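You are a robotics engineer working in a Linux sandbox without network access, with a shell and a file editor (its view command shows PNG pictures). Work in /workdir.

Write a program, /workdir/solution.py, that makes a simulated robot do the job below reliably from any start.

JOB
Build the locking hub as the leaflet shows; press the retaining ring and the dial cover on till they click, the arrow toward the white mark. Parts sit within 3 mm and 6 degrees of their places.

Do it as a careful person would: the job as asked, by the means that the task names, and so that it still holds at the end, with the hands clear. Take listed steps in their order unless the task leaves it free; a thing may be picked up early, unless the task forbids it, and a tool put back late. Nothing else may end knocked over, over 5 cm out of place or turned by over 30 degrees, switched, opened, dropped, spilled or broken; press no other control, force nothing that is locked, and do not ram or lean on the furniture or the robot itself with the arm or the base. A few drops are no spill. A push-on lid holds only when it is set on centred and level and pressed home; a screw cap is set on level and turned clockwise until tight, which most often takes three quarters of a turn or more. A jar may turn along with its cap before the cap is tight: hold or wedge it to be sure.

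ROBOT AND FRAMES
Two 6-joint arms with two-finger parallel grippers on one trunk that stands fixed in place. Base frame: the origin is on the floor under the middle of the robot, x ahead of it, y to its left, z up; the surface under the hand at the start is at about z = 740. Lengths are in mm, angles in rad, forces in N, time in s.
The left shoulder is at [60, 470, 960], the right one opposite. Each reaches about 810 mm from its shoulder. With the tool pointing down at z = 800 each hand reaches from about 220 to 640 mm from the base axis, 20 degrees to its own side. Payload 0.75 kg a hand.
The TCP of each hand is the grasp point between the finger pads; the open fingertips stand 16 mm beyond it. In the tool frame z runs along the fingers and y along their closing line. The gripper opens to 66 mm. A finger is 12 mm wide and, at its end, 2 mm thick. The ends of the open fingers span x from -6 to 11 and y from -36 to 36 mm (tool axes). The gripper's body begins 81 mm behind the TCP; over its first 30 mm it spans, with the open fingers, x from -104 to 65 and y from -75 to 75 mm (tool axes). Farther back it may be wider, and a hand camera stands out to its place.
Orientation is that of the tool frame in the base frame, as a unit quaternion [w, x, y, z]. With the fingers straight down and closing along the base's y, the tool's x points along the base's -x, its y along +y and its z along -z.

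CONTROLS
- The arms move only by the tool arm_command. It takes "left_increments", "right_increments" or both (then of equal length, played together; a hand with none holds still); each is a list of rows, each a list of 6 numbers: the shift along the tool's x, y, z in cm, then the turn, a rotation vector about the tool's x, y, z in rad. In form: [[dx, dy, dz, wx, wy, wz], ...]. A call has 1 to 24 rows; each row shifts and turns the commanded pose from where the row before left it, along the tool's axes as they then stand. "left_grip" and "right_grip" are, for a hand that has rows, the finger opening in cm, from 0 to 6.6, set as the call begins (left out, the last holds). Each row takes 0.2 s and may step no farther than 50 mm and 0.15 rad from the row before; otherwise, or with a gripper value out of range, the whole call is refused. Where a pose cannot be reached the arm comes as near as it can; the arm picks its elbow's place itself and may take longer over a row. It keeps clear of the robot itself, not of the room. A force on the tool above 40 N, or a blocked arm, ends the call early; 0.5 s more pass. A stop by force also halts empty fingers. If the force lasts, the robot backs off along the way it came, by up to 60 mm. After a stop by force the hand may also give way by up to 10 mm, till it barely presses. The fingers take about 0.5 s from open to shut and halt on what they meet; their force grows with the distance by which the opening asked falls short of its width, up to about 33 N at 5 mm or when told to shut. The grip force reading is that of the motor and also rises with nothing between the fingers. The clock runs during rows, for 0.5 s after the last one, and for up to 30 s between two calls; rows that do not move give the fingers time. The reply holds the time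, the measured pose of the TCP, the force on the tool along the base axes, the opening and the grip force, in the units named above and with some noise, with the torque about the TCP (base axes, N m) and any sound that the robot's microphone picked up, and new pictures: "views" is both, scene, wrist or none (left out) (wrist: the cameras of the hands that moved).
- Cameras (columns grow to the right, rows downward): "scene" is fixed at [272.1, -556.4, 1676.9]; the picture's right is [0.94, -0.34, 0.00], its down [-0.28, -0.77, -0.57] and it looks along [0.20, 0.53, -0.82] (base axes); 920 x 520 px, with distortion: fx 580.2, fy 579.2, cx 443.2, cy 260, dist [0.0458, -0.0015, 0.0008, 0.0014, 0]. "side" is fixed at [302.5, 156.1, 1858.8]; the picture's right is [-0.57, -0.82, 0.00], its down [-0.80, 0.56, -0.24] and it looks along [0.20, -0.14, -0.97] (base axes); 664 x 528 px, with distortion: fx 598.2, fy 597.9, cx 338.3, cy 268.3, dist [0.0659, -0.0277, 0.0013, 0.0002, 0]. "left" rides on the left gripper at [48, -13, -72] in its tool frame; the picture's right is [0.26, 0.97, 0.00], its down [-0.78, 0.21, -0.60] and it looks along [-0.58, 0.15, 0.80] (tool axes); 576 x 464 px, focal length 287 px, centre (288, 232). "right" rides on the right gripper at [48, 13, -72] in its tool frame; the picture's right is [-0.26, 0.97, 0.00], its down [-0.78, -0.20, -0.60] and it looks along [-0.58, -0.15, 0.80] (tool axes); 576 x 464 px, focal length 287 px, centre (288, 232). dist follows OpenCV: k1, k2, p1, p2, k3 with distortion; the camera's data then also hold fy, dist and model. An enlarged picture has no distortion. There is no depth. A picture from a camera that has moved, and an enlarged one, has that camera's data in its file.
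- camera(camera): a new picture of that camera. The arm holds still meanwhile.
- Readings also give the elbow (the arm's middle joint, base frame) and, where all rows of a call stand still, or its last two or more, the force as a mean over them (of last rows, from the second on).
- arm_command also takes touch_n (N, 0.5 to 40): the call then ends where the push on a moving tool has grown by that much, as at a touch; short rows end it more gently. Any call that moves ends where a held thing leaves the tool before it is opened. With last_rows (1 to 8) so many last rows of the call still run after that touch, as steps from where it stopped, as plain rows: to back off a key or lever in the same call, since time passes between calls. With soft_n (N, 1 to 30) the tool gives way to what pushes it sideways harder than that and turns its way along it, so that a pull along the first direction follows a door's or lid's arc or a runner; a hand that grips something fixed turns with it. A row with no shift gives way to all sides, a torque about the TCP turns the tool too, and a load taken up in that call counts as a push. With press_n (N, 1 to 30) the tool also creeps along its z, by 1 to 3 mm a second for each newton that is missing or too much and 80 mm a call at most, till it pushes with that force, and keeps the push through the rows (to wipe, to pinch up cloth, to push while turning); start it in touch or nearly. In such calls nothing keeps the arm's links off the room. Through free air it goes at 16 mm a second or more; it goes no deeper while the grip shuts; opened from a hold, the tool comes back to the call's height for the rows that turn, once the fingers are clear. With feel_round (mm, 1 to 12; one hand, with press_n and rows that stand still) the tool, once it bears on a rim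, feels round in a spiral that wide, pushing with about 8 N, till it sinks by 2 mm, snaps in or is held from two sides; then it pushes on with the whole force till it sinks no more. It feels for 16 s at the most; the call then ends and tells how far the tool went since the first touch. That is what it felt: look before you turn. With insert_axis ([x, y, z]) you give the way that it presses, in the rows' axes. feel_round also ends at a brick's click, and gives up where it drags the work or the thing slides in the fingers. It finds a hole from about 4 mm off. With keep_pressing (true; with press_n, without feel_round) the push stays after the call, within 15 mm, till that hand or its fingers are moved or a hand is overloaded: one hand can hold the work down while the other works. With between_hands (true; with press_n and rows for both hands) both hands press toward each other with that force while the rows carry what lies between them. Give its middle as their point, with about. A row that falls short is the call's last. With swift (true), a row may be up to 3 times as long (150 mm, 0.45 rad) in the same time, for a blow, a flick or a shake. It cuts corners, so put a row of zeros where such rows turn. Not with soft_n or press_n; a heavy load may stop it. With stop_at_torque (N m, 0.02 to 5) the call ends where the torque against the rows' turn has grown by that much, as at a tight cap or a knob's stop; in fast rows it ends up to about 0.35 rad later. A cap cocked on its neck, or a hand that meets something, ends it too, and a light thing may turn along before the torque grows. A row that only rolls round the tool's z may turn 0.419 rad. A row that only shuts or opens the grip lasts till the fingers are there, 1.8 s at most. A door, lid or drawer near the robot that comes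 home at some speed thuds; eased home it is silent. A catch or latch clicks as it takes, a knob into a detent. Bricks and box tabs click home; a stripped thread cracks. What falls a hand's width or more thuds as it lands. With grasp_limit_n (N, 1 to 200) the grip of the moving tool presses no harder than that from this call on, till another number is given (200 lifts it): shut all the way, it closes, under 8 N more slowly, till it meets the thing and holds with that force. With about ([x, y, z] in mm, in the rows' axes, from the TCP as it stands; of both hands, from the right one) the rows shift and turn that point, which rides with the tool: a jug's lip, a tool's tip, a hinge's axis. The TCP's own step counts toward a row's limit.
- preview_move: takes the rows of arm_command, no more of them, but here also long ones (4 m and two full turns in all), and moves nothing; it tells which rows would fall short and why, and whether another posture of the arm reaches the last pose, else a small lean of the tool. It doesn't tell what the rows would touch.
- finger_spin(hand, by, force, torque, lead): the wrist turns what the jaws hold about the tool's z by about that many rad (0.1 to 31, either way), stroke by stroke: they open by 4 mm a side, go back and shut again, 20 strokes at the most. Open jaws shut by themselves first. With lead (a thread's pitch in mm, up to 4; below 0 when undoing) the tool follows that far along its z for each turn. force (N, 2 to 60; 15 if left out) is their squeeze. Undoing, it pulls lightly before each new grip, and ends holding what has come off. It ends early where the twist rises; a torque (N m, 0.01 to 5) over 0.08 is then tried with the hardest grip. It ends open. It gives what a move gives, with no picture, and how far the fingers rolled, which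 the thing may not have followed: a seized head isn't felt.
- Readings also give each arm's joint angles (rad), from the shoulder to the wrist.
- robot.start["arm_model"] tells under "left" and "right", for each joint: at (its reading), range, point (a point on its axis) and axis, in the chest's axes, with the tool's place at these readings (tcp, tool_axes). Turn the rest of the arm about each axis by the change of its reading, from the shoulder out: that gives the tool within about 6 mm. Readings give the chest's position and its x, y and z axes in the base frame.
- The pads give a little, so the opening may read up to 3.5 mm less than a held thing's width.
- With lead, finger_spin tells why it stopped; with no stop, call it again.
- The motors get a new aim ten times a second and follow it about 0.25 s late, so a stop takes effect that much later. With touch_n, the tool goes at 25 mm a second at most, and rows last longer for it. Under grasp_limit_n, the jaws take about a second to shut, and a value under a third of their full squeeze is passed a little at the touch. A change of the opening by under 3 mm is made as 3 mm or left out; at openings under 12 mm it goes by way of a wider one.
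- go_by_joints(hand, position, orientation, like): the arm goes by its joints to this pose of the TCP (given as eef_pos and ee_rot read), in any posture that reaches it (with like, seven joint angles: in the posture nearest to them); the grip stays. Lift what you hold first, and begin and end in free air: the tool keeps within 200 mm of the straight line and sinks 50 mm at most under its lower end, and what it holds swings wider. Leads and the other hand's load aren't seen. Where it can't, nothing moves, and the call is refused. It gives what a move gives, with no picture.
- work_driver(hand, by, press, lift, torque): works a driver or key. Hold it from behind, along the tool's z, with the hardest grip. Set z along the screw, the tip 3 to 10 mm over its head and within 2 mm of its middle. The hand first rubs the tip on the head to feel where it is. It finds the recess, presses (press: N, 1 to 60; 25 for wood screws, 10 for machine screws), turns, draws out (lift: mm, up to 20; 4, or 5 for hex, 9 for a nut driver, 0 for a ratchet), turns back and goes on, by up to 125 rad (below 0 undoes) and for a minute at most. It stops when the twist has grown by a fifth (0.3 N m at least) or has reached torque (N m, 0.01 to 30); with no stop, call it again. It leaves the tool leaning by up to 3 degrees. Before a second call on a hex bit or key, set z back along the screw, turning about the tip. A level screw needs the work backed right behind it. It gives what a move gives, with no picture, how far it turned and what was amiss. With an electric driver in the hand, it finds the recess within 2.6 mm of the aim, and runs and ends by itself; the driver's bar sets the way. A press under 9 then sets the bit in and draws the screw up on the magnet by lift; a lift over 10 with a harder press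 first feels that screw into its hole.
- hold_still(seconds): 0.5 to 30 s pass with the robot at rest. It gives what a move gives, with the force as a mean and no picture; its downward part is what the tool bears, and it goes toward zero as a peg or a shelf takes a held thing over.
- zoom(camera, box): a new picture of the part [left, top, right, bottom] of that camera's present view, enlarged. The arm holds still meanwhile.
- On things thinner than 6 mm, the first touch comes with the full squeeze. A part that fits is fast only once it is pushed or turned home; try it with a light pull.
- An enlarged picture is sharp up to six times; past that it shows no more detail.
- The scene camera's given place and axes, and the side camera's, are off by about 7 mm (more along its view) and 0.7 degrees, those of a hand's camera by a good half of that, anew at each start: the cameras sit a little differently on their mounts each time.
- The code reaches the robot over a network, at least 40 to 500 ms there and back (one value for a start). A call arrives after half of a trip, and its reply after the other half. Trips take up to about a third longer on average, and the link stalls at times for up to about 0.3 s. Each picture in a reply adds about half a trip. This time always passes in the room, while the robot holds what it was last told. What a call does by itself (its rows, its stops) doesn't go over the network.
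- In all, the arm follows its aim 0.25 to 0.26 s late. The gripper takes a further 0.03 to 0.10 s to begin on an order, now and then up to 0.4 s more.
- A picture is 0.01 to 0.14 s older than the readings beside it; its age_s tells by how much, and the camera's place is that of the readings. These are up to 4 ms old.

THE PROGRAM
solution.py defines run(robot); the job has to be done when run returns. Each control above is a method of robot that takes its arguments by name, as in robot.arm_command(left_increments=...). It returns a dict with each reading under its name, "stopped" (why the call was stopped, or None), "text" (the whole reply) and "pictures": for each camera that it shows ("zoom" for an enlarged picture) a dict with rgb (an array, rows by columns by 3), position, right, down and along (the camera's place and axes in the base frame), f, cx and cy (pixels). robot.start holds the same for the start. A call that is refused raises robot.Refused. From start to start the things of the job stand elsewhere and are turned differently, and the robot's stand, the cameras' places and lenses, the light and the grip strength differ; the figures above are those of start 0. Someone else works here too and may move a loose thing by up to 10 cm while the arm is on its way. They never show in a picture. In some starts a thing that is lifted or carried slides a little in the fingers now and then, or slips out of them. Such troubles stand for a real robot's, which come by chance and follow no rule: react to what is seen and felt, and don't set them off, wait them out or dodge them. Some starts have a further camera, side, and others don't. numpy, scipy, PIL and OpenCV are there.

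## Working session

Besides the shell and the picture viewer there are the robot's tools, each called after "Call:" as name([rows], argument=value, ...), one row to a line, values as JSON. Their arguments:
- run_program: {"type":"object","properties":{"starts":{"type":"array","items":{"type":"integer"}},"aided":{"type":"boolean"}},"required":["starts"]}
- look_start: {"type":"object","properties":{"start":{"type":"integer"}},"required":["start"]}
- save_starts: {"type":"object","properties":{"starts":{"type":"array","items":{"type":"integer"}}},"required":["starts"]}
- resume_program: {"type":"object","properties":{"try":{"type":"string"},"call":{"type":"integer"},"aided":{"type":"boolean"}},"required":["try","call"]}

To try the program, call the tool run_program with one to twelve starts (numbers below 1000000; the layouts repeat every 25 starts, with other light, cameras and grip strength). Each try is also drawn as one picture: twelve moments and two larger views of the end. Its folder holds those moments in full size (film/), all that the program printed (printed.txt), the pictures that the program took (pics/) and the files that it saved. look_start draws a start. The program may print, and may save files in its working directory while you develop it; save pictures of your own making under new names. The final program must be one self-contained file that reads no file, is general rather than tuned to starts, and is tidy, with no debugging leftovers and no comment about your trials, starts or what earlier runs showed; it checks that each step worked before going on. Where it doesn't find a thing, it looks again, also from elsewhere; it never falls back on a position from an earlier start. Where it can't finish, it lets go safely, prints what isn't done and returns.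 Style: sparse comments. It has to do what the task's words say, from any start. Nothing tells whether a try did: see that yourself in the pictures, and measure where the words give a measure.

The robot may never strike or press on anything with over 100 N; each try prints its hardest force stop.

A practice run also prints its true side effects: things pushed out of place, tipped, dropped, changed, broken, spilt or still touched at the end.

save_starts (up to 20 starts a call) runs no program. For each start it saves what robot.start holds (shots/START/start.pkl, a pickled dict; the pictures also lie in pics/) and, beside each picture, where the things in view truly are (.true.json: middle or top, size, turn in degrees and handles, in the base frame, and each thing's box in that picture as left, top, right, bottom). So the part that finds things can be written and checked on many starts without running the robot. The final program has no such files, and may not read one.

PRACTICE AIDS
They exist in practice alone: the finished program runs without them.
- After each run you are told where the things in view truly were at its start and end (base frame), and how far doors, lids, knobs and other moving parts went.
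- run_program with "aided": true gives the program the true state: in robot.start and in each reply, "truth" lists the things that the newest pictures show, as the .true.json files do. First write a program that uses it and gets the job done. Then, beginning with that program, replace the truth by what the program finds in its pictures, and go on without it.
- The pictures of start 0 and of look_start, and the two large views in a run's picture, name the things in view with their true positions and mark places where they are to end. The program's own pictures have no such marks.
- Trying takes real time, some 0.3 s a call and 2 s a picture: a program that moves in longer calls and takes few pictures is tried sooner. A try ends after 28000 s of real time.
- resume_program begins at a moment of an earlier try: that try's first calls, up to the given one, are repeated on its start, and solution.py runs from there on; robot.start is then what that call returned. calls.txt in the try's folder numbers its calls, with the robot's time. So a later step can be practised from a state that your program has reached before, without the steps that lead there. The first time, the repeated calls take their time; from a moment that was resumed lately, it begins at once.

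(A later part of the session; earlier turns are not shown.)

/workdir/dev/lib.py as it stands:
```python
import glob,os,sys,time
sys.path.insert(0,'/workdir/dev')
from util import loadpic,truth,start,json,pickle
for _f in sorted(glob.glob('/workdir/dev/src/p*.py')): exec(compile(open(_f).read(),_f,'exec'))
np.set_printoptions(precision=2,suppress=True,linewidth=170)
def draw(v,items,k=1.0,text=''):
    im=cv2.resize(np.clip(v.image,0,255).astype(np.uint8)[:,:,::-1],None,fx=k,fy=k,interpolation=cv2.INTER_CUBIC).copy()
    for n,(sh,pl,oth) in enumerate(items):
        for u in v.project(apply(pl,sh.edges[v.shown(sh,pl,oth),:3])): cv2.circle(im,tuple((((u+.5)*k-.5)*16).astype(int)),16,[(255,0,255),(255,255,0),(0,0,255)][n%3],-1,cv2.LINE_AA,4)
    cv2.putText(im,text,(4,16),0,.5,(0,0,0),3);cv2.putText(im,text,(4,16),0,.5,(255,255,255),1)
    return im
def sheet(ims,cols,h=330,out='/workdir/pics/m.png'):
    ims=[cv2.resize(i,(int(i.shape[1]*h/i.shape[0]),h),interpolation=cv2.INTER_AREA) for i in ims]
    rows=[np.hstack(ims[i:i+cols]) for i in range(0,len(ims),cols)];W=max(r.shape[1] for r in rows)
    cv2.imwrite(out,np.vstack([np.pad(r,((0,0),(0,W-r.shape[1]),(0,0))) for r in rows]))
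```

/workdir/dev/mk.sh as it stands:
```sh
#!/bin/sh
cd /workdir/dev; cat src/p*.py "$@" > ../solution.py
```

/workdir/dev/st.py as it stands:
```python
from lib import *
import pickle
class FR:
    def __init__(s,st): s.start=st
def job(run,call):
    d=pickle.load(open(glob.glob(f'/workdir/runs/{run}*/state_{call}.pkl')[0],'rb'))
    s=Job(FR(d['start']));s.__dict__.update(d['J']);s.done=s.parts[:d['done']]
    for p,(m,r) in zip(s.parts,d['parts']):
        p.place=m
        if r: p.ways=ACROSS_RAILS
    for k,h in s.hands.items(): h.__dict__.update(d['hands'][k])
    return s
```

```bash
cd /workdir/dev && cat src/p2.py
```

```text
def circle(radius, z, at=(0, 0)):
    a = np.linspace(0, 2 * np.pi, int(8 + 2 * round(radius / 5) * 5), endpoint=False)
    c, s = np.cos(a), np.sin(a)
    return np.c_[at[0] + radius * c, at[1] + radius * s, z + 0 * a, -s, c, 0 * a, 0 * a]


def stroke(a, b, count):
    along = np.subtract(b, a)
    t = np.linspace(0, 1, count + 2)[1:-1, None]
    return np.c_[a + t * along, np.tile(along / norm(along), (count, 1)), 0 * t]


def polyline(corners, z, count):
    return np.vstack([stroke((*a, z), (*b, z), count) for a, b in zip(corners, corners[1:])])


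def toothed(root, tip, width, count, phase=0.0):
    h = width / 2
    foot, edge = np.sqrt(root ** 2 - h ** 2), np.arcsin(h / root)
    a = np.linspace(edge, 2 * np.pi / count - edge, 2 + 36 // count)[1:-1]
    tooth = np.vstack([polyline([(foot, -h), (tip, -h), (tip, h), (foot, h)], 0, 3),
                       np.c_[root * np.cos(a), root * np.sin(a), 0 * a, -np.sin(a), np.cos(a), 0 * a, 0 * a]])
    turns = [spin(phase + 2 * np.pi * k / count) for k in range(count)]
    return np.vstack([np.c_[apply(m, tooth[:, :3]), apply(m, tooth[:, 3:6]), tooth[:, 6]] for m in turns])


def bevelled(wall, size):
    """The top edge of a wall with a chamfer; the size is below zero for the wall of a hole."""
    outward = np.cross(wall[:, 3:6], UP)
    return np.c_[wall[:, :3] - size * outward, wall[:, 3:6] * np.sign(size), np.full(len(wall), abs(size))]


def around(radius, count, phase=0.0):
    return [(radius * np.cos(a), radius * np.sin(a)) for a in phase + np.arange(count) * 2 * np.pi / count]


# Colours beside that of the table: log(red / green) and log(blue / green), and how much these vary.
GREY = (-0.12, 0.2), (0.07, 0.09)
BRASS = (0.03, -0.15), (0.25, 0.45)
GREEN = (-0.6, -0.24), (0.25, 0.2)
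YELLOW = (0, -0.75), (0.12, 0.3)
RED = (1, 0.15), (0.4, 0.25)


class Shape:
    """Edges (point, tangent, chamfer) and a body of upright tubes (x, y, inner, outer, bottom, top).

    z = 0 is the top face, and the shape looks the same after a turn by its period."""

    def __init__(self, edges, tubes, period=0.0, tint=GREY):
        self.edges = np.vstack(edges)
        self.tubes = np.array(tubes, float)
        self.period, self.tint = period, np.array(tint)
        self.height = -self.tubes[:, 4].min()
        self.radius = (norm(self.tubes[:, :2], axis=1) + self.tubes[:, 3]).max()

    def hull(self, place, margin=0.0):
        """Points round the body."""
        heights = -self.height, self.tubes[:, 5].max()
        return apply(place, [(x, y, z) for x, y in around(self.radius + margin, 12) for z in heights])

    def hides(self, place, points, eye, margin):
        """Which points lie behind the body, seen from the eye."""
        p, e = apply(inv(place), points)[:, None], apply(inv(place), eye)
        ray = e - p
        inner, outer, bottom, top = self.tubes[:, 2:].T
        first = np.maximum((bottom - margin - p[..., 2]) / ray[..., 2], 0)
        last = (top + margin - p[..., 2]) / ray[..., 2]
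        start, run = p[..., :2] - self.tubes[:, :2], ray[..., :2]
        nearest = np.clip(-(start * run).sum(2) / (run * run).sum(2), first, last)
        a, b, c = (norm(start + t[..., None] * run, axis=2) for t in (first, last, nearest))
        return ((last > first) & (c < outer + margin) & (np.maximum(a, b) > inner - margin)).any(1)


def annulus(inner, outer, height, tint, inner_chamfer=0.1, outer_chamfer=0.1, foot=0.0):
    return Shape([bevelled(circle(outer, 0), outer_chamfer), bevelled(circle(inner, 0), -inner_chamfer),
                  circle(outer, foot + outer_chamfer - height), circle(inner, foot + inner_chamfer - height)],
                 [(0, 0, inner, outer, -height, 0)], tint=tint)


STUDS = around(81.1, 8, 22.5 * DEG)
HUB = Shape([bevelled(circle(50, 0), 0.85), bevelled(toothed(37.9, 43.45, 13, 6, 30 * DEG), -0.85), circle(50, -32.2),
             bevelled(circle(12.7, 3.5), 1.1)], [(0, 0, 37.9, 50, -33, 0), (0, 0, 0, 12.7, -33, 3.5)], 60 * DEG)
STUD_EDGES = np.vstack([bevelled(circle(6.8, -23, at), 1.8) for at in STUDS])
STUDDED_HUB = Shape([HUB.edges, STUD_EDGES], [*HUB.tubes] + [(x, y, 0, 6.8, -56, -24) for x, y in STUDS], np.pi)
COVERED_HUB = Shape([STUD_EDGES, circle(50, -32.2), circle(96.6, -55.7)], STUDDED_HUB.tubes, np.pi)
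WASHER = annulus(16.25, 27, 4, BRASS, 0.8)
GEAR = Shape([bevelled(toothed(22.25, 25.85, 5.1, 12), 0.7), bevelled(toothed(13.2, 15.9, 7.1, 6), -0.7)],
             [(0, 0, 13, 25.5, -26, 0)], 60 * DEG)
RING = annulus(13.1, 20, 5, BRASS, 0.8, 0.3)
RETURN_SPRING = annulus(29, 31.5, 14, GREEN, foot=0.8)
CLUTCH = Shape([bevelled(toothed(37.25, 42.5, 11.65, 6), 0.7), bevelled(toothed(22.75, 26.35, 6.5, 12), -0.7)],
               [(0, 0, 22.7, 37.3, -12, 0)] + [(x, y, 0, 6.2, -12, 0) for x, y in around(37.5, 6)], 60 * DEG)
CUP = Shape([bevelled(circle(31, 0), 0.5), circle(31, -15.2), bevelled(circle(11.9, 10.3), 1.5)],
            [(0, 0, 0, 31, -16, 0), (0, 0, 0, 11.9, 0, 9)])
DIAL_SPRING = annulus(13, 15, 12, YELLOW, foot=0.6)
DIAL = Shape([polyline([(26.1, 6.2), (-26.1, 6.2), (-26.1, -6.2), (26.1, -6.2), (26.1, 6.2)], 18.1, 10),
              polyline([(8, 5), (8, -5), (22.5, 0), (8, 5)], 18.1, 7)],
             [(x, 0, 0, 6.4, 0, 18) for x in range(-21, 22, 7)], 2 * np.pi)
COVER = Shape([circle(46, 0), circle(50, -3), circle(50, -26.8), circle(27.7, 0.3), DIAL.edges],
              [(0, 0, 0, 50, -27, -3), (0, 0, 0, 46, -4, 0), (0, 0, 0, 27.3, 0, 3), (0, 0, 0, 37, -34, -27),
               *DIAL.tubes], np.pi, RED)
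RAILS = Shape([bevelled(polyline([(-30, y - 4), (30, y - 4), (30, y + 4), (-30, y + 4), (-30, y - 4)], 0, 12), 0.8)
               for y in (-13, 13)],
              [(x, y, 0, 4, -10, 0) for x in range(-26, 27, 13) for y in (-13, 13)], np.pi)


def finger(side, width, depth):
    """Corners of a finger's section at a depth behind its tip, in the tool frame."""
    return [(x, side * (width / 2 + y), 16 - depth) for x in (-1.45 - 0.326 * depth, 8.1 + 0.2 * depth)
            for y in (0.063 * depth, 2 + 0.45 * depth)]


class View:
    """A picture with its camera; finds shapes in it by their edges."""

    def __init__(self, picture, correction=np.eye(4), table=None):
        self.image = picture['rgb'].astype(np.float32)
        axes = np.c_[picture['right'], picture['down'], picture['along']]
        self.camera = correction @ pose(picture['position'], rotvec(axes))
        self.focal = np.array([picture['f'], picture.get('fy', picture['f'])])
        self.centre = np.array([picture['cx'], picture['cy']]) - 0.5
        self.distortion = picture.get('dist')
        self.clear = np.ones(self.image.shape[:2], np.uint8)
        self.table, self.cache = table, {}

    @property
    def eye(self):
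        return self.camera[:3, 3]

    def project(self, points):
        c = (points - self.eye) @ self.camera[:3, :3]
        xy = np.clip(c[..., :2] / np.maximum(c[..., 2:], 1), -9, 9)
        if self.distortion is not None:
            r2 = np.minimum((xy ** 2).sum(-1, keepdims=True), 1.5)
            xy = xy * (1 + self.distortion[0] * r2 + self.distortion[1] * r2 ** 2)
        return xy * self.focal + self.centre

    def sample(self, image, pixels):
        pixels = pixels.astype(np.float32)
        return cv2.remap(image, pixels.reshape(len(pixels), -1, 2), None, cv2.INTER_LINEAR,
                         borderMode=cv2.BORDER_REPLICATE).reshape(pixels.shape[:-1] + image.shape[2:])

    def open_at(self, pixels):
        size = np.array(self.clear.shape[::-1])
        inside = ((pixels > 2) & (pixels < size - 3)).all(-1)
        u, v = np.moveaxis(np.clip(pixels, 0, size - 1).astype(int), -1, 0)
        return inside & (self.clear[v, u] > 0)

    def box(self, points):
        """A box for an enlarged picture that holds the points."""
        size = np.array(self.clear.shape[::-1])
        pixels = np.clip(self.project(np.asarray(points)), 0, size)
        half = size / 2 * np.clip((np.ptp(pixels, axis=0) / size).max(), 0.17, 1)
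        middle = np.clip((pixels.max(0) + pixels.min(0)) / 2, half, size - half)
        return [int(x) for x in (*(middle - half), *(middle + half))]

    def mask_fingers(self, hand, width):
        for side in (-1, 1):
            corners = self.project(apply(hand, finger(side, width, -1) + finger(side, width, 70)))
            hull = cv2.convexHull(corners.astype(np.int32))
            cv2.fillConvexPoly(self.clear, hull, 0)
            cv2.polylines(self.clear, [hull], True, 0, int(self.focal[0] / 40) + 1)

    def shown(self, shape, place, others=()):
        """The edges of a shape that are in sight."""
        points = apply(place, shape.edges[:, :3])
        seen = self.open_at(self.project(points)) & ~shape.hides(place, points, self.eye, -0.25)
        for other, at in others:
            seen &= ~other.hides(at, points, self.eye, 0.8)
        return seen

    def trace(self, edges, place):
        """Where edges lie in the picture, their normals there, and how wide their chamfers show along these."""
        points, tangents = edges[:, :3], edges[:, 3:6]
        outward = np.cross(tangents, UP)
        pixels = self.project(apply(place, points))
        along = self.project(apply(place, points + 0.1 * tangents)) - pixels
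        normals = along[:, ::-1] * [1, -1] / (norm(along, axis=1, keepdims=True) + 1e-9)
        foot = self.project(apply(place, points + edges[:, 6:] * (outward - UP))) - pixels
        facing = ((apply(inv(place), self.eye) - points) * (outward + UP)).sum(1) > 0
        return pixels, normals, (foot * normals).sum(1) * facing

    def scale(self, place):
        return self.focal[0] / norm(place[:3, 3] - self.eye)

    def at_height(self, place, height):
        """The level place at a height on the same line of sight."""
        ray = place[:3, 3] - self.eye
        return pose(ray * (height - place[2, 3]) / ray[2]) @ level(place)

    def blurred(self, sigma):
        octaves = round(3 * np.log2(max(sigma, 0.7) / 0.7)) / 3
        if octaves not in self.cache:
            self.cache[octaves] = cv2.GaussianBlur(self.image, (0, 0), 0.7 * 2 ** octaves)
        return self.cache[octaves]

    def likeness(self, shape, colours):
        return np.exp(-(((chroma(colours) - self.table - shape.tint[0]) / shape.tint[1]) ** 2).sum(-1) / 2)

    def colours(self, place, points):
        """The colours at those points that are in the picture."""
        pixels = self.project(apply(place, points))
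        return self.sample(self.blurred(0.7), pixels)[self.open_at(pixels)]

    def has_colour(self, shape, place):
        likeness = self.likeness(shape, self.colours(place, circle(shape.tubes[0, 2:4].mean(), 0)[:, :3]))
        return likeness.sum() > 0.12 * len(likeness)

    def is_board(self, colours):
        red, blue = np.moveaxis(chroma(colours) - self.table, -1, 0)
        return (red < -0.3) & (blue > 0.5) & (colours[..., 2] > 30)

    def bare_share(self, shape, place):
        """How much of what lies close round a shape is table or parts board."""
        points = np.vstack([circle(shape.radius + gap, -shape.height)[:, :3] for gap in (6, 13)])
        colours = self.colours(place, points[~shape.hides(place, apply(place, points), self.eye, 2)])
        return ((abs(chroma(colours) - self.table).max(-1) < 0.16) | self.is_board(colours)).sum() / (len(colours) + 1)

    def score(self, shape, place, others=()):
        """From 0 to 1: how well the picture's edges follow those of the shape."""
        edges = shape.edges[self.shown(shape, place, others)]
        if len(edges) < min(0.15 * len(shape.edges), 30):
            return 0.0
        pixels, normals, band = self.trace(edges, place)
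        pixels = np.stack([pixels, pixels + band[:, None] * normals], 1)
        step = max(1.0, 0.35 * self.scale(place))
        image = self.blurred(step * 0.8)
        across, along = (((self.sample(image, pixels + step * d) - self.sample(image, pixels - step * d)) ** 2).sum(2)
                         for d in (normals[:, None], normals[:, None, ::-1] * [1, -1]))
        merit = (across - along) / (across + along + 12 ** 2)
        return merit[np.arange(len(edges)), (across + along).argmax(1)].sum() / (len(edges) + 8)

    def nearest_edges(self, pixels, normals, band, reach):
        """Along each normal, where the clearest edge near the expected one is, and how clear it is."""
        offsets = band[:, None] / 2 + (reach + abs(band[:, None]) / 2) * np.linspace(-1, 1, 41)
        line = pixels[:, None] + offsets[..., None] * normals[:, None]
        sigma = max(reach / 7, 0.7)
        slope = norm(np.gradient(self.sample(self.blurred(sigma), line), axis=1), axis=2)
        slope *= self.open_at(line) * sigma / (offsets[:, 1:2] - offsets[:, :1])
        beyond = np.maximum(abs(offsets - band[:, None] / 2) - abs(band[:, None]) / 2, 0)
        crest = np.pad((slope[:, 1:-1] >= slope[:, 2:]) & (slope[:, 1:-1] > slope[:, :-2]), ((0, 0), (1, 1)))
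        best = np.arange(len(line)), (crest * slope * np.exp(-(beyond / reach) ** 2)).argmax(1)
        return line[best], np.minimum((crest * slope)[best] / 6, 1)

    def refine(self, shape, place, spread, ranges, others=()):
        """Draws a shape onto the nearest edges. spread: how far place (x, y, z), tilt (x, y) and turn may be off."""
        prior, spread = place, np.array(spread, float)
        for reach in ranges:
            edges = shape.edges[self.shown(shape, place, others)]
            if len(edges) < 12:
                break
            scale = self.scale(place)
            reach = max(reach * scale, 1.5)
            pixels, normals, band = self.trace(edges, place)
            targets, weight = self.nearest_edges(pixels, normals, band, reach)
            soft = max(reach / 6, 0.12 * scale, 0.3)

            def misfit(m):
                return ((targets - self.project(apply(m, edges[:, :3]))) * normals).sum(1) / soft

            for _ in range(3):
                r = misfit(place)
                jacobian = np.array([(misfit(stepped(place, d)) - r) / 1e-3 for d in np.eye(6) * 1e-3]).T * spread
                r = off_bevel(r, band / soft, max(reach / 3, 1.5) / soft)
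                w = weight / (1 + (r / 2) ** 2) / 6
                off = np.r_[place[:3, 3] - prior[:3, 3], rotvec(place @ inv(prior))] / np.maximum(spread, 1e-9)
                step = np.linalg.solve(jacobian.T * w @ jacobian + np.eye(6), jacobian.T * w @ r + off * (spread > 0))
                place = stepped(place, -step * spread)
        return place

    def locate(self, shape, guess, reach, spread, others=(), turn=None, heights=(0,)):
        """The best place of a shape near a guess, and its score."""
        best = 0.0, guess
        spread = (*spread[:3], spread[3], spread[3], 0.1 * (shape.period > 0))
        for cell in np.unique(np.maximum((0.7, 1.5), max(0.8 / self.scale(guess), reach / 70))):
            for height in heights:
                for place in self.search(shape, raised(guess, height), reach, cell, others, turn):
                    place = self.refine(shape, place, spread, (3.5 * cell, 2.5 * cell, 1.7 * cell), others)
                    if self.score(shape, place, others) > max(best[0] - 0.25, 0.15):
                        place = self.refine(shape, place, spread, (1.5, 1, 0.7, 0.5, 0.4), others)
                        best = max(best, (self.score(shape, place, others), place), key=lambda found: found[0])
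                if best[0] > 0.7:
                    return best
        return best

    def plan(self, centre, reach, cell):
        """The picture as seen from above on the level plane through a centre, and where it is known."""
        x, y = (np.arange(-int(r / cell), int(r / cell) + 1) * cell for r in reach)
        pixels = self.project(centre + np.stack(np.broadcast_arrays(x[:, None], y, 0), -1))
        image = self.blurred(0.4 * cell * self.scale(pose(centre)))
        return self.sample(image, pixels), self.open_at(pixels)

    def scan(self, shape, centre, reach, cell=1.5):
        """Places in a wide level field that have the round outline and the colour of a shape, the likeliest first."""
        image, known = self.plan(centre, np.add(reach, shape.radius), cell)
        span = np.arange(-int(shape.radius / cell) - 2, int(shape.radius / cell) + 3) * cell
        z = span[:, None] + 1j * span
        walls = shape.tubes[0, 2:4]
        outline = sum(np.exp(-((abs(z) - radius) / cell) ** 2) for radius in walls if radius)
        face = np.exp(-((abs(z) - walls.mean()) / cell) ** 2)
        outline = outline / outline.sum() * np.exp(2j * np.angle(z))
        field = direction_field(image, known)
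        fit = cv2.filter2D(field[..., 0], -1, outline.real) + cv2.filter2D(field[..., 1], -1, outline.imag)
        fit *= cv2.filter2D(cv2.dilate(self.likeness(shape, image) * known, np.ones((3, 3))), -1, face / face.sum())
        middle = (np.array(fit.shape) - 1) / 2
        return [(fit[peak], pose(centre + (*(cell * (peak - middle)), 0)))
                for peak in peaks(fit, 12, 21) if fit[peak] > 0.04]

    def search(self, shape, place, reach, cell, others=(), turn=None):
        """The likeliest places of a shape within reach of a guess, shifted level and turned."""
        count = int(reach / cell)
        rim = int((shape.radius + 1.5 * shape.height) / cell) + 2
        image, known = self.plan(place[:3, 3], [(count + rim + 0.5) * cell] * 2, cell)
        field = direction_field(image, known)
        step = 2 * cell / shape.radius
        turn = shape.period / 2 if turn is None else min(turn, shape.period / 2)
        best, angles = np.full((2 * count + 1,) * 2, -1.0), np.zeros((2 * count + 1,) * 2)
        for angle in np.arange(-int(turn / step), int(turn / step) + 1) * step:
            m = place @ spin(angle)
            edges = shape.edges[self.shown(shape, m, others)]
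            a, b = (apply(m, edges[:, :3] + ahead * edges[:, 3:6]) - self.eye for ahead in (0, 0.1))
            a, b = ((v * (place[2, 3] - self.eye[2]) / v[:, 2:] + self.eye - place[:3, 3])[:, :2] for v in (a, b))
            total = np.zeros(best.shape, np.float32)
            cells = np.clip(np.round(a / cell).astype(int) + rim, 0, 2 * rim)
            for (i, j), twice in zip(cells, 2 * np.arctan2(*(b - a).T[::-1])):
                window = field[i:i + 2 * count + 1, j:j + 2 * count + 1]
                total -= window @ np.float32([np.cos(twice), np.sin(twice)])
            total /= len(edges) + 8
            angles[total > best], best = angle, np.maximum(best, total)
        return [pose(((i - count) * cell, (j - count) * cell, 0)) @ place @ spin(angles[i, j])
                for i, j in peaks(best, 3, 5)]


def chroma(colours):
    logs = np.log(colours + 8)
    return logs[..., ::2] - logs[..., 1:2]


def table_colour(picture):
    image, known = View(picture).plan(np.array([500, -100, TABLE]), (220, 480), 5)
    return chroma(np.median(image[known & (image[..., 0] > 1.1 * image[..., 2]) & (image[..., 0] > 50)], axis=0))


def off_bevel(offset, band, blur):
    """Offsets from the nearer edge of a chamfer, or from its middle where the two blur into one."""
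    nearer = np.where(abs(offset - band) < abs(offset), offset - band, offset)
    return np.where(abs(band) > blur, nearer, offset - band / 2)


def stepped(place, step):
    m = pose(turn=step[3:]) @ place
    m[:3, 3] = place[:3, 3] + step[:3]
    return m


def slants(place, angle):
    """A place, and the same leaning each way."""
    return [place] + [stepped(place, (0, 0, 0, x, y, 0)) for x, y in around(angle, 6)]


def direction_field(image, known):
    """Per cell, the doubled angle of the colour gradient as a vector that is long at clear edges."""
    gx, gy = cv2.Sobel(image, -1, 0, 1) / 4, cv2.Sobel(image, -1, 1, 0) / 4
    xx, yy, xy = (gx * gx).sum(2), (gy * gy).sum(2), (gx * gy).sum(2)
    known = cv2.erode(known.astype(np.uint8), np.ones((3, 3)))
    return cv2.GaussianBlur(np.dstack([xx - yy, 2 * xy]) * (known / (xx + yy + 20 ** 2))[..., None], (0, 0), 0.8)


def peaks(values, keep, apart):
    i, j = np.nonzero(values >= cv2.dilate(values, np.ones((apart, apart))))
    return [(i[k], j[k]) for k in np.argsort(-values[i, j])[:keep]]
```

```bash
cd /workdir/dev && cat t38.py; echo ------; grep -l -E "680, ?-102|start\(14\)|rake|drag" *.py; echo -----; cat shape.py | head -60; ls ../pics | head -50
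```

```text
from lib import *
class R: start=start(11)
J=Job(R);J.hub=pose((560,-150,826),(0,0,np.pi))
p=J.parts[6];p.place=pose((694,-135,752));h=J.right;posts=J.posts(p)
out=[]
for off in p.offsets:
  for lean in np.arange(25,70,2)*DEG:
    for way in np.arange(0,360,5)*DEG:
        g=p.grasp(way,lean,off);s=strain(h,p.place@g)
        if s<100:
            P=apply(p.place@g,gripper_points(p.opening(g)))
            out.append((clearance(P[len(BODY)-3:],posts),clearance(P[:len(BODY)-3],posts),P[:len(BODY),2].min()-TABLE,s,lean/DEG,way/DEG,off))
out=np.array(out);print('cam+fingers, box, table, strain, lean, way, off')
print(out[np.argsort(-np.minimum(out[:,0],out[:,2]))[:4]]);print(out[np.argsort(-out[:,:3].min(1))[:4]])
for y in range(20,-260,-20):
    row=''
    for x in range(660,780,20):
        p.place=pose((x,y,752));c=[k[0][0] for k in (J.picks(hh,p,p.place,posts,FAR_LEANS[8:],p.offsets) for hh in J.hands.values()) if k]
        row+='%4.0f'%min(c) if c else '   X'
    print('%5d'%y,row)
------
-----
def _build(s):
    h=s.right;r=s.robot
    s.park(s.hands['left'],0.35);s.park(h)
    eye=np.array(r.start['pictures']['scene']['position'])
    at=np.array([520,-330,1010.]);v=eye-at;v/=norm(v)
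    z=np.array([1,0.3,0.]);z-=v*(z@v);z/=norm(z)
    for n,a in enumerate((0,90,180,-90,45)):
        m=np.eye(4);m[:3,3]=at;m[:3,2]=z;m[:3,0]=-v;m[:3,1]=np.cross(z,-v);m=m@spin((a if a!=180 else 155)*DEG)
        q=h.inverse(m);print(q)
        h.follow([h.q+(q-h.q)*t for t in np.linspace(0,1,30)[1:]]);h.grip(66 if n<4 else 30)
        pts=apply(h.tool,[(x,y,zz) for x in(-110,110) for y in(-90,90) for zz in(20,-170)])
        p=r.zoom(camera='scene',box=View(r.start['pictures']['scene']).box(pts))['pictures']['zoom']
        pickle.dump((p,h.tool),open('g%d.pkl'%n,'wb'))
Job.build=_build
leaf.png
m.png
m2.png
o.png
sc1.png
sc2.png
```

```bash
cd /workdir/dev && ls ../runs/*/g0.pkl; for f in t18 t19 t20 t21 t22 t23 t24; do echo "--- $f"; head -30 $f.py | cut -c1-200; done
```

```text
../runs/055_start14/g0.pkl
--- t18
from st import *
from scipy.optimize import differential_evolution as de
s=job('036_start14',84);h=s.right;h.sag=np.eye(4)
s.hub=pose((560,-150,827),(0,0,np.pi));p=s.parts[1]
p.place=pose((683,-102,770.7),(0,13*DEG,0))
posts=s.posts(p)
rail=[(x,y,z) for x in(-25,30) for y in np.linspace(-75,75,16) for z in(-81,-96,-111)]
cube=[(54+13*a,14+13*b,-81+13*c) for a,b,c in np.random.default_rng(0).normal(size=(80,3))/1 for a,b,c in [np.array([a,b,c])/norm([a,b,c])]]
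d405=[(x,y,z) for x in(-104,-60) for y in(-24,0,24) for z in(-81,-111,-140)]
motor=[(35*np.cos(a),35*np.sin(a),z) for a in np.arange(12)*np.pi/6 for z in(-120,-150,-180,-210,-240)]
def ev(x,side,w,at,show=False):
    az,lean,roll=x
    R=spin(az)@pose(turn=(0,np.pi-lean,0))@spin(roll)
    tip=np.array(finger(side,w,0));low=tip[apply(R,tip)[:,2].argmin()];mid=(low+tip.mean(0))/2
    G=pose(np.array(at)-apply(R,mid))@R
    q=h.inverse(G)
    fing=gripper_points(w)[len(BODY):]
    c=[clearance(apply(G,P),posts) for P in(rail,cube,d405,motor,fing)]+[apply(G,fing)[:,2].min()-TABLE]
    lim=min((-0.175-q[1])*600,(q[2]-0.2)*100,(q[4]-0.15)*100,(2.3-abs(q[3]))*100)
    if show: print('az %.0f lean %.0f roll %.0f'%tuple(x/DEG),'q',q,'clear',np.round(c,1),'body %.1f'%clearance(apply(G,BODY),posts))
    return -(min(c)+min(lim,0)*3)
for name,at in[('bore',(682,-106,765)),('far side',(672,-80,766)),('near side',(668,-124,766))]:
  for side in(1,-1):
    r=de(ev,[(-30*DEG,100*DEG),(10*DEG,80*DEG),(-np.pi,np.pi)],args=(side,66,at),seed=1,maxiter=40,popsize=18,polish=False,tol=1e-3)
    print(name,side,'%.1f'%-r.fun,end=' ');ev(r.x,side,66,at,True)
for y in(-115,-130,-145,-160):
    p.place=pose((683,y,770.7),(0,13*DEG,0));r=s.picks(h,p,p.place,posts,FAR_LEANS,[0,-19.5,19.5])
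    print(y,[(round(c),p.straddles(g),round(clearance(apply(p.place@g,gripper_points(round(p.opening(g)))),posts))) for c,g in r[:3]])
--- t19
exec(open('t18.py').read().split('def ev')[0])
def ev(x,short,depth,off,w,show=False):
    az,lean,roll=x
    R=spin(az)@pose(turn=(0,np.pi-lean,0))@spin(roll)
    low=np.array([8.1,0,16])
    at=apply(p.place,(-short*np.cos(az)-off*np.sin(az),-short*np.sin(az)+off*np.cos(az),-depth))
    G=pose(at-apply(R,low))@R
    q=h.inverse(G)
    fing=gripper_points(w)[len(BODY):]
    c=[clearance(apply(G,P),posts) for P in(rail,cube,d405,motor,fing)]
    lim=min((-0.17-q[1])*600,(q[2]-0.2)*100,(q[4]-0.15)*100,(2.3-abs(q[3]))*100)
    if show: print('az %.0f lean %.0f roll %.0f'%tuple(x/DEG),'q',q,'clear',np.round(c,1),'body %.1f'%clearance(apply(G,BODY),posts))
    return -(min(c)+min(lim,0)*3)
for short,depth,off,w in[(0,5,0,60),(6,5,0,60),(12,5,0,58),(18,5,0,50),(12,5,12,26),(12,5,-12,26),(18,4,8,22),(18,4,-8,22)]:
    r=de(ev,[(-30*DEG,100*DEG),(10*DEG,80*DEG),(-.12,.12)],args=(short,depth,off,w),seed=1,maxiter=25,popsize=12,polish=False,tol=1e-3)
    print(short,depth,off,w,'%.1f'%-r.fun,end=' ');ev(r.x,short,depth,off,w,True)
--- t20
from st import *
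import vis
L=vis.load('052_start109');s=job('052_start109',80);p=s.parts[1];p.place=L[36]['place'];posts=s.posts(p);print(s.hub[:3,3],p.place[:3,3])
for h in s.hands.values():
  for cost,g in s.picks(h,p,p.place,posts,FAR_LEANS,[0,-19.2,19.2])[:7]:
    G=p.place@g;w=p.opening(g)
    print(h.side,'%.1f'%cost,'W' if p.straddles(g) else ' ','lean %.0f az %.0f'%(np.arccos(-G[2,2])/DEG,np.arctan2(G[1,2],G[0,2])/DEG),'near' if G[2,0]<0 else 'far',h.inverse(h.aimed(G)),'clear %.1f'%
--- t21
from lib import *
import vis
def slants(place, angle):
    return [place] + [stepped(place, np.array([0, 0, 0, x, y, 0])) for x, y in around(angle, 6)]
for d in sorted(glob.glob('/workdir/runs/052_*')+glob.glob('/workdir/runs/049_*')):
    run=os.path.basename(d);L=vis.load(run)
    for i,r in enumerate(L):
        if r['reach']!=50: continue
        v=vis.view(r);sh=globals()[r['shape']];res=[];t=time.time()
        for g in slants(level(r['guess']),0.2):
            res.append(v.locate(sh,g,50,r['spread'],**r['k']))
            if res[-1][0]>0.7: break
        k=int(np.argmax([s for s,m in res]));s,m=res[k]
        if len(res)>1 or abs(s-r['score'])>0.05 or norm((m-r['place'])[:3,3])>2:
            print(run[4:],i,r['shape'],'%.2f'%r['score'],r['place'][:3,3].round(1),(r['place'][:2,2]/DEG).round(0),'->',k,' '.join('%.2f'%s for s,_ in res),m[:3,3].round(1),(m[:2,2]/DEG).round(0),'%.0
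--- t22
from lib import *
ims=[]
for n in (0,1,3,4):
    p,T=pickle.load(open('/workdir/runs/055_start14/g%d.pkl'%n,'rb'));v=View(p)
    e=apply(inv(T),v.eye);ax=0 if abs(e[1])>abs(e[0]) else 1
    u=np.arange(-120,120,0.3);z=np.arange(-170,30,0.3)
    P=np.zeros((len(z),len(u),3));P[...,ax]=u;P[...,2]=z[:,None]
    im=v.sample(v.image,v.project(apply(T,P.reshape(-1,3)).reshape(P.shape)));im=(255*(im/255)**0.55).astype(np.uint8)[:,:,::-1].copy()
    for a in range(-120,121,20): cv2.line(im,(int((a+120)/.3),0),(int((a+120)/.3),12),(0,0,255));cv2.putText(im,str(a),(int((a+120)/.3)-10,24),0,.4,(0,0,255))
    for a in range(-160,21,20):
        cv2.putText(im,str(a),(2,int((a+170)/.3)),0,.4,(0,0,255))
        for b in range(-120,121,20): cv2.circle(im,(int((b+120)/.3),int((a+170)/.3)),2,(0,255,255),-1)
    cv2.putText(im,'xy'[ax]+' eye %s'%e.round(),(60,50),0,.6,(255,0,0),2);ims.append(im)
sheet(ims,2,600)
--- t23
from st import *
st=pickle.load(open('/workdir/shots/14/start.pkl','rb'));s=Job(FR(st));s.hub=pose((560,-150,828),(0,0,np.pi))
def block(xs,ys,zs,step=12):
    return [(x,y,z) for x in np.linspace(*xs,int((xs[1]-xs[0])/step)+2) for y in np.linspace(*ys,int((ys[1]-ys[0])/step)+2) for z in zs]
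import lib
TRUE=block((-21,21),(-75,75),(-81,))+block((-33,33),(-75,75),(-104,))+block((-110,-60),(-26,26),(-97,))+block((46,65),(3,24),(-66,-85))
lib.BODY[:]=TRUE;gripper_points.cache_clear()
p=s.parts[1];h=s.right
for err in (-12,0,12):
  p.place=pose((683,-102,771),(0,13*DEG,0))@spin(169*DEG+90*DEG);posts=s.posts(p);h.shoulder=np.array([60,-470,960.])+err*np.array([.86,.51,0])
  for inset in (0,8,14,18):
    for depth in (5,8,11):
      p.depth=depth;best=[]
      for way in np.arange(0,360,7.5)*DEG:
        for lean in np.r_[np.arange(25,62,2),-np.arange(25,62,2)]*DEG:
            g=spin(way)@pose((-inset*np.sign(lean),0,0))@p.grasp(0,lean);G=p.place@g;c=strain(h,G)
            if c<100: best.append((clearance(apply(G,gripper_points(62)),posts),c,lean/DEG,np.arctan2(G[1,2],G[0,2])/DEG,np.arccos(-G[2,2])/DEG,h.inverse(G)))
      best.sort(key=lambda b:-b[0]);print(err,inset,depth,' | '.join('%.1f c%.0f l%.0f az%.0f L%.0f %s'%b for b in best[:2]))
--- t24
exec(open('t23.py').read().split('for err in')[0])
for err in (-12,0,12):
  p.place=pose((683,-102,771),(0,13*DEG,0));posts=s.posts(p);h.shoulder=np.array([60,-470,960.])+err*np.array([.86,.51,0])
  for name,pt,w in (('top',(-16,-10,0),0),('bore',(0,0,-5),0),('borenear',(-4,-7,-5),0),('wall',(-16,-10,-5),24),('wall-y',(0,-19,-5),24)):
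      tip=apply(p.place,pt);best=[]
      for az in np.arange(-20,85,7.5)*DEG:
        for lean in np.arange(25,58,3)*DEG:
          for roll in np.arange(-180,180,15)*DEG:
            G=pose(tip,(0,0,az))@pose(turn=(0,np.pi-lean,0))@spin(roll)@pose((-3,0,-16));c=strain(h,G)
            if c<100: best.append((clearance(apply(G,gripper_points(w)),posts),c,lean/DEG,az/DEG,roll/DEG))
      best.sort(key=lambda b:-b[0]);print(err,name,' | '.join('%.1f c%.0f l%.0f az%.0f r%.0f'%b for b in best[:4]))
```

```bash
cd /workdir/dev && (timeout 280 python3 t23.py 2>&1 | cut -c1-150 | tail -40) ; (timeout 280 python3 t24.py 2>&1 | tail -16)
```

```text
-12 0 5 -27.2 c25 l61 az22 L49 [ 0.57 -0.18  0.52 -0.35  0.41  0.55] | -28.8 c24 l59 az31 L48 [ 0.53 -0.18  0.52  0.03  0.41  0.1 ]
-12 0 8 -26.7 c28 l61 az22 L49 [ 0.57 -0.17  0.51 -0.35  0.41  0.55] | -28.2 c27 l59 az31 L48 [ 0.53 -0.17  0.51  0.03  0.41  0.1 ]
-12 0 11 -27.1 c30 l61 az22 L49 [ 0.57 -0.17  0.52 -0.36  0.4   0.55] | -28.5 c29 l59 az31 L48 [ 0.53 -0.17  0.51  0.03  0.4   0.1 ]
-12 8 5 -22.2 c24 l61 az14 L48 [ 0.61 -0.18  0.52 -0.61  0.51  0.86] | -22.2 c30 l59 az14 L46 [ 0.61 -0.17  0.47 -0.52  0.56  0.78]
-12 8 8 -21.8 c27 l61 az14 L48 [ 0.61 -0.17  0.51 -0.61  0.51  0.86] | -26.6 c24 l59 az48 L50 [ 0.45 -0.18  0.54  0.69  0.48 -0.69]
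-12 8 11 -21.9 c29 l61 az14 L48 [ 0.61 -0.17  0.51 -0.61  0.5   0.87] | -27.1 c26 l59 az48 L50 [ 0.45 -0.18  0.55  0.69  0.47 -0.7 ]
-12 14 5 -12.3 c29 l59 az56 L51 [ 0.4  -0.17  0.52  0.86  0.6  -0.93] | -12.8 c25 l61 az56 L53 [ 0.4  -0.18  0.56  0.95  0.56 -1.02]
-12 14 8 -13.2 c28 l61 az56 L53 [ 0.4  -0.17  0.55  0.95  0.56 -1.02] | -19.1 c25 l-59 az56 L51 [ 0.41 -0.17  0.54  0.89  0.58  2.18]
-12 14 11 -14.9 c29 l61 az56 L53 [ 0.4  -0.17  0.56  0.96  0.55 -1.03] | -23.9 c18 l61 az14 L48 [ 0.62 -0.2   0.58 -0.65  0.48  0.92]
-12 18 5 -8.5 c31 l61 az5 L48 [ 0.66 -0.17  0.47 -0.74  0.65  1.06] | -12.1 c27 l57 az57 L49 [ 0.4  -0.18  0.51  0.79  0.63 -0.87]
-12 18 8 -12.6 c30 l57 az57 L49 [ 0.4  -0.17  0.5   0.79  0.63 -0.87] | -13.2 c25 l59 az56 L51 [ 0.4  -0.18  0.55  0.88  0.58 -0.96]
-12 18 11 -13.7 c26 l59 az56 L51 [ 0.4  -0.18  0.55  0.89  0.58 -0.97] | -14.7 c23 l61 az56 L53 [ 0.4  -0.19  0.6   0.99  0.54 -1.07]
0 0 5 -11.4 c28 l61 az56 L53 [ 0.41 -0.17  0.55  0.95  0.55 -1.01] | -17.7 c26 l57 az14 L44 [ 0.6  -0.18  0.48 -0.47  0.58  0.73]
0 0 8 -17.2 c30 l57 az14 L44 [ 0.6  -0.17  0.46 -0.47  0.58  0.73] | -17.5 c24 l59 az14 L46 [ 0.61 -0.18  0.52 -0.54  0.53  0.8 ]
0 0 11 -17.6 c25 l59 az14 L46 [ 0.61 -0.18  0.52 -0.55  0.52  0.81] | -17.8 c21 l61 az14 L48 [ 0.61 -0.19  0.57 -0.65  0.47  0.91]
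0 8 5 -7.4 c29 l59 az5 L46 [ 0.65 -0.17  0.47 -0.68  0.66  1.  ] | -9.6 c20 l-55 az57 L47 [ 0.41 -0.18  0.53  0.76  0.64  2.3 ]
0 8 8 -9.3 c27 l61 az5 L48 [ 0.65 -0.18  0.51 -0.76  0.62  1.08] | -10.9 c25 l57 az57 L49 [ 0.41 -0.18  0.54  0.81  0.61 -0.89]
0 8 11 -10.6 c28 l61 az5 L48 [ 0.65 -0.17  0.52 -0.77  0.62  1.09] | -11.4 c26 l57 az57 L49 [ 0.41 -0.18  0.54  0.82  0.61 -0.9 ]
0 14 5 -7.8 c19 l59 az5 L46 [ 0.65 -0.21  0.54 -0.7   0.64  1.04] | -7.8 c23 l57 az5 L44 [ 0.65 -0.19  0.49 -0.63  0.69  0.96]
0 14 8 -7.4 c24 l-51 az59 L43 [ 0.41 -0.17  0.47  0.64  0.72  2.4 ] | -7.8 c25 l57 az5 L44 [ 0.65 -0.18  0.48 -0.63  0.69  0.96]
0 14 11 -7.9 c26 l-51 az59 L43 [ 0.41 -0.17  0.47  0.65  0.72  2.4 ] | -8.7 c19 l-53 az58 L45 [ 0.41 -0.19  0.53  0.72  0.66  2.33]
0 18 5 -7.9 c15 l59 az5 L46 [ 0.66 -0.23  0.58 -0.72  0.63  1.06] | -8.0 c17 l57 az5 L44 [ 0.65 -0.21  0.53 -0.64  0.67  0.98]
0 18 8 -7.9 c19 l57 az5 L44 [ 0.65 -0.2   0.52 -0.65  0.67  0.99] | -8.0 c23 l55 az5 L42 [ 0.65 -0.19  0.47 -0.57  0.72  0.91]
0 18 11 -7.9 c25 l55 az5 L42 [ 0.65 -0.18  0.47 -0.58  0.72  0.92] | -8.8 c20 l57 az5 L44 [ 0.65 -0.2   0.52 -0.65  0.67  0.99]
12 0 5 -4.5 c30 l55 az5 L42 [ 0.63 -0.17  0.43 -0.55  0.73  0.88] | -4.7 c23 l57 az5 L44 [ 0.64 -0.19  0.49 -0.63  0.68  0.95]
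12 0 8 -4.5 c26 l57 az5 L44 [ 0.64 -0.18  0.48 -0.63  0.67  0.96] | -5.6 c22 l59 az5 L46 [ 0.64 -0.19  0.53 -0.71  0.63  1.03]
12 0 11 -4.9 c28 l57 az5 L44 [ 0.64 -0.17  0.48 -0.63  0.67  0.96] | -8.4 c23 l59 az5 L46 [ 0.64 -0.19  0.54 -0.71  0.63  1.04]
12 8 5 -6.5 c27 l51 az5 L38 [ 0.63 -0.17  0.4  -0.46  0.8   0.8 ] | -6.6 c30 l55 az65 L49 [ 0.37 -0.17  0.49  0.86  0.76 -1.01]
12 8 8 -6.6 c21 l53 az5 L40 [ 0.64 -0.19  0.46 -0.52  0.74  0.86] | -6.7 c28 l57 az65 L51 [ 0.37 -0.17  0.54  0.93  0.72 -1.09]
12 8 11 -6.6 c23 l53 az5 L40 [ 0.64 -0.18  0.46 -0.52  0.74  0.86] | -6.7 c19 l55 az5 L42 [ 0.64 -0.2   0.52 -0.59  0.69  0.93]
12 14 5 -2.9 c30 l57 az-4 L44 [ 0.68 -0.17  0.44 -0.71  0.82  1.11] | -5.0 c25 l59 az-4 L46 [ 0.69 -0.18  0.49 -0.78  0.79  1.18]
12 14 8 -6.3 c24 l-45 az61 L38 [ 0.42 -0.17  0.43  0.52  0.84  2.51] | -6.7 c15 l-47 az60 L39 [ 0.41 -0.2   0.5   0.57  0.77  2.46]
12 14 11 -6.9 c26 l-45 az61 L38 [ 0.42 -0.17  0.42  0.52  0.84  2.51] | -7.3 c17 l-47 az60 L39 [ 0.41 -0.19  0.5   0.58  0.77  2.45]
12 18 5 -3.6 c28 l55 az-4 L42 [ 0.68 -0.17  0.43 -0.66  0.85  1.07] | -4.6 c23 l57 az-4 L44 [ 0.69 -0.19  0.49 -0.73  0.81  1.13]
12 18 8 -4.5 c26 l57 az-4 L44 [ 0.69 -0.18  0.48 -0.73  0.81  1.13] | -7.3 c22 l59 az-4 L46 [ 0.69 -0.19  0.52 -0.8   0.77  1.2 ]
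12 18 11 -7.5 c27 l57 az-4 L44 [ 0.69 -0.18  0.48 -0.73  0.8   1.14] | -7.9 c10 l55 az5 L42 [ 0.65 -0.25  0.62 -0.63  0.65  0.99]
-12 top -3.6 c21 l52 az63 r105 | -3.9 c16 l46 az55 r90 | -4.0 c15 l40 az48 r75 | -4.8 c22 l43 az55 r90
-12 bore -13.9 c27 l49 az48 r75 | -14.1 c21 l52 az48 r75 | -14.1 c30 l43 az32 r45 | -15.4 c23 l46 az40 r60
-12 borenear -8.3 c21 l46 az48 r75 | -9.9 c27 l52 az55 r90 | -10.5 c29 l49 az55 r-90 | -11.3 c20 l43 az40 r60
-12 wall -6.0 c23 l43 az55 r90 | -7.9 c22 l52 az63 r105 | -7.9 c16 l40 az48 r75 | -8.0 c16 l46 az55 r90
-12 wall-y -6.6 c28 l43 az48 r90 | -7.0 c20 l52 az55 r105 | -7.2 c29 l43 az48 r0 | -7.9 c24 l52 az55 r-75
0 top 1.7 c23 l40 az63 r-90 | 0.4 c26 l34 az55 r-105 | 0.2 c17 l37 az55 r75 | 0.1 c12 l37 az55 r-105
0 bore -7.4 c30 l46 az55 r90 | -7.6 c19 l52 az55 r90 | -7.7 c23 l49 az55 r90 | -8.4 c19 l40 az40 r60
0 borenear -4.8 c16 l40 az48 r75 | -4.8 c24 l43 az55 r90 | -4.9 c17 l46 az55 r90 | -5.2 c30 l49 az63 r-75
0 wall -3.1 c25 l34 az55 r-105 | -4.1 c15 l34 az48 r75 | -4.6 c24 l40 az63 r-90 | -4.7 c7 l37 az48 r75
0 wall-y -2.7 c24 l34 az32 r60 | -3.4 c18 l37 az48 r-180 | -3.7 c27 l40 az55 r-90 | -3.7 c14 l40 az48 r0
12 top 6.1 c26 l34 az63 r90 | 5.4 c13 l37 az63 r90 | 3.8 c21 l31 az55 r75 | 3.6 c24 l43 az70 r15
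12 bore -1.0 c33 l43 az63 r-90 | -2.1 c22 l40 az55 r75 | -2.6 c18 l49 az63 r105 | -2.7 c22 l34 az40 r60
12 borenear 2.8 c25 l40 az63 r-90 | -0.6 c20 l43 az63 r-90 | -0.6 c12 l46 az63 r105 | -0.9 c18 l37 az55 r0
12 wall -1.8 c18 l28 az48 r-120 | -2.7 c20 l31 az55 r75 | -2.7 c8 l34 az55 r75 | -2.8 c19 l28 az18 r30
12 wall-y 2.2 c22 l43 az63 r15 | 0.7 c16 l37 az55 r0 | -0.5 c14 l31 az32 r60 | -0.6 c23 l34 az55 r-180
```

```bash
cd /workdir/dev && cp ../solution.py final_80845a05.py && ./mk.sh dbg.py && cat brief.sh chk.py
```

```text
#!/bin/bash
# brief.sh RUNPREFIX [fromline]: main lines of a log
for d in /workdir/runs/$1*; do echo "== $d"; grep -E '^[0-9]+ |plan|!!|watch|see_seat|press|descend False|survey|Error|Failed|Again' $d/log.txt | sed -E 's/descend False.* ([^ ]+ [^ ]+ [^ ]+)$/descend False .. \1/' | cut -c1-${W:-150}; done
import glob,sys,re
for d in sorted(glob.glob('/workdir/runs/%s*'%sys.argv[1])):
    L=open(d+'/log.txt').read().split('\n')
    print(d[-12:],*[re.sub(r'PRINT Trying again: the ','',l) for l in L if 'PRINT' in l],*['F@'+l.split()[0] for l in L if '!!' in l and 'its limit' in l],'pushes',sum(' push ' in l for l in L),sep=' | ')
```

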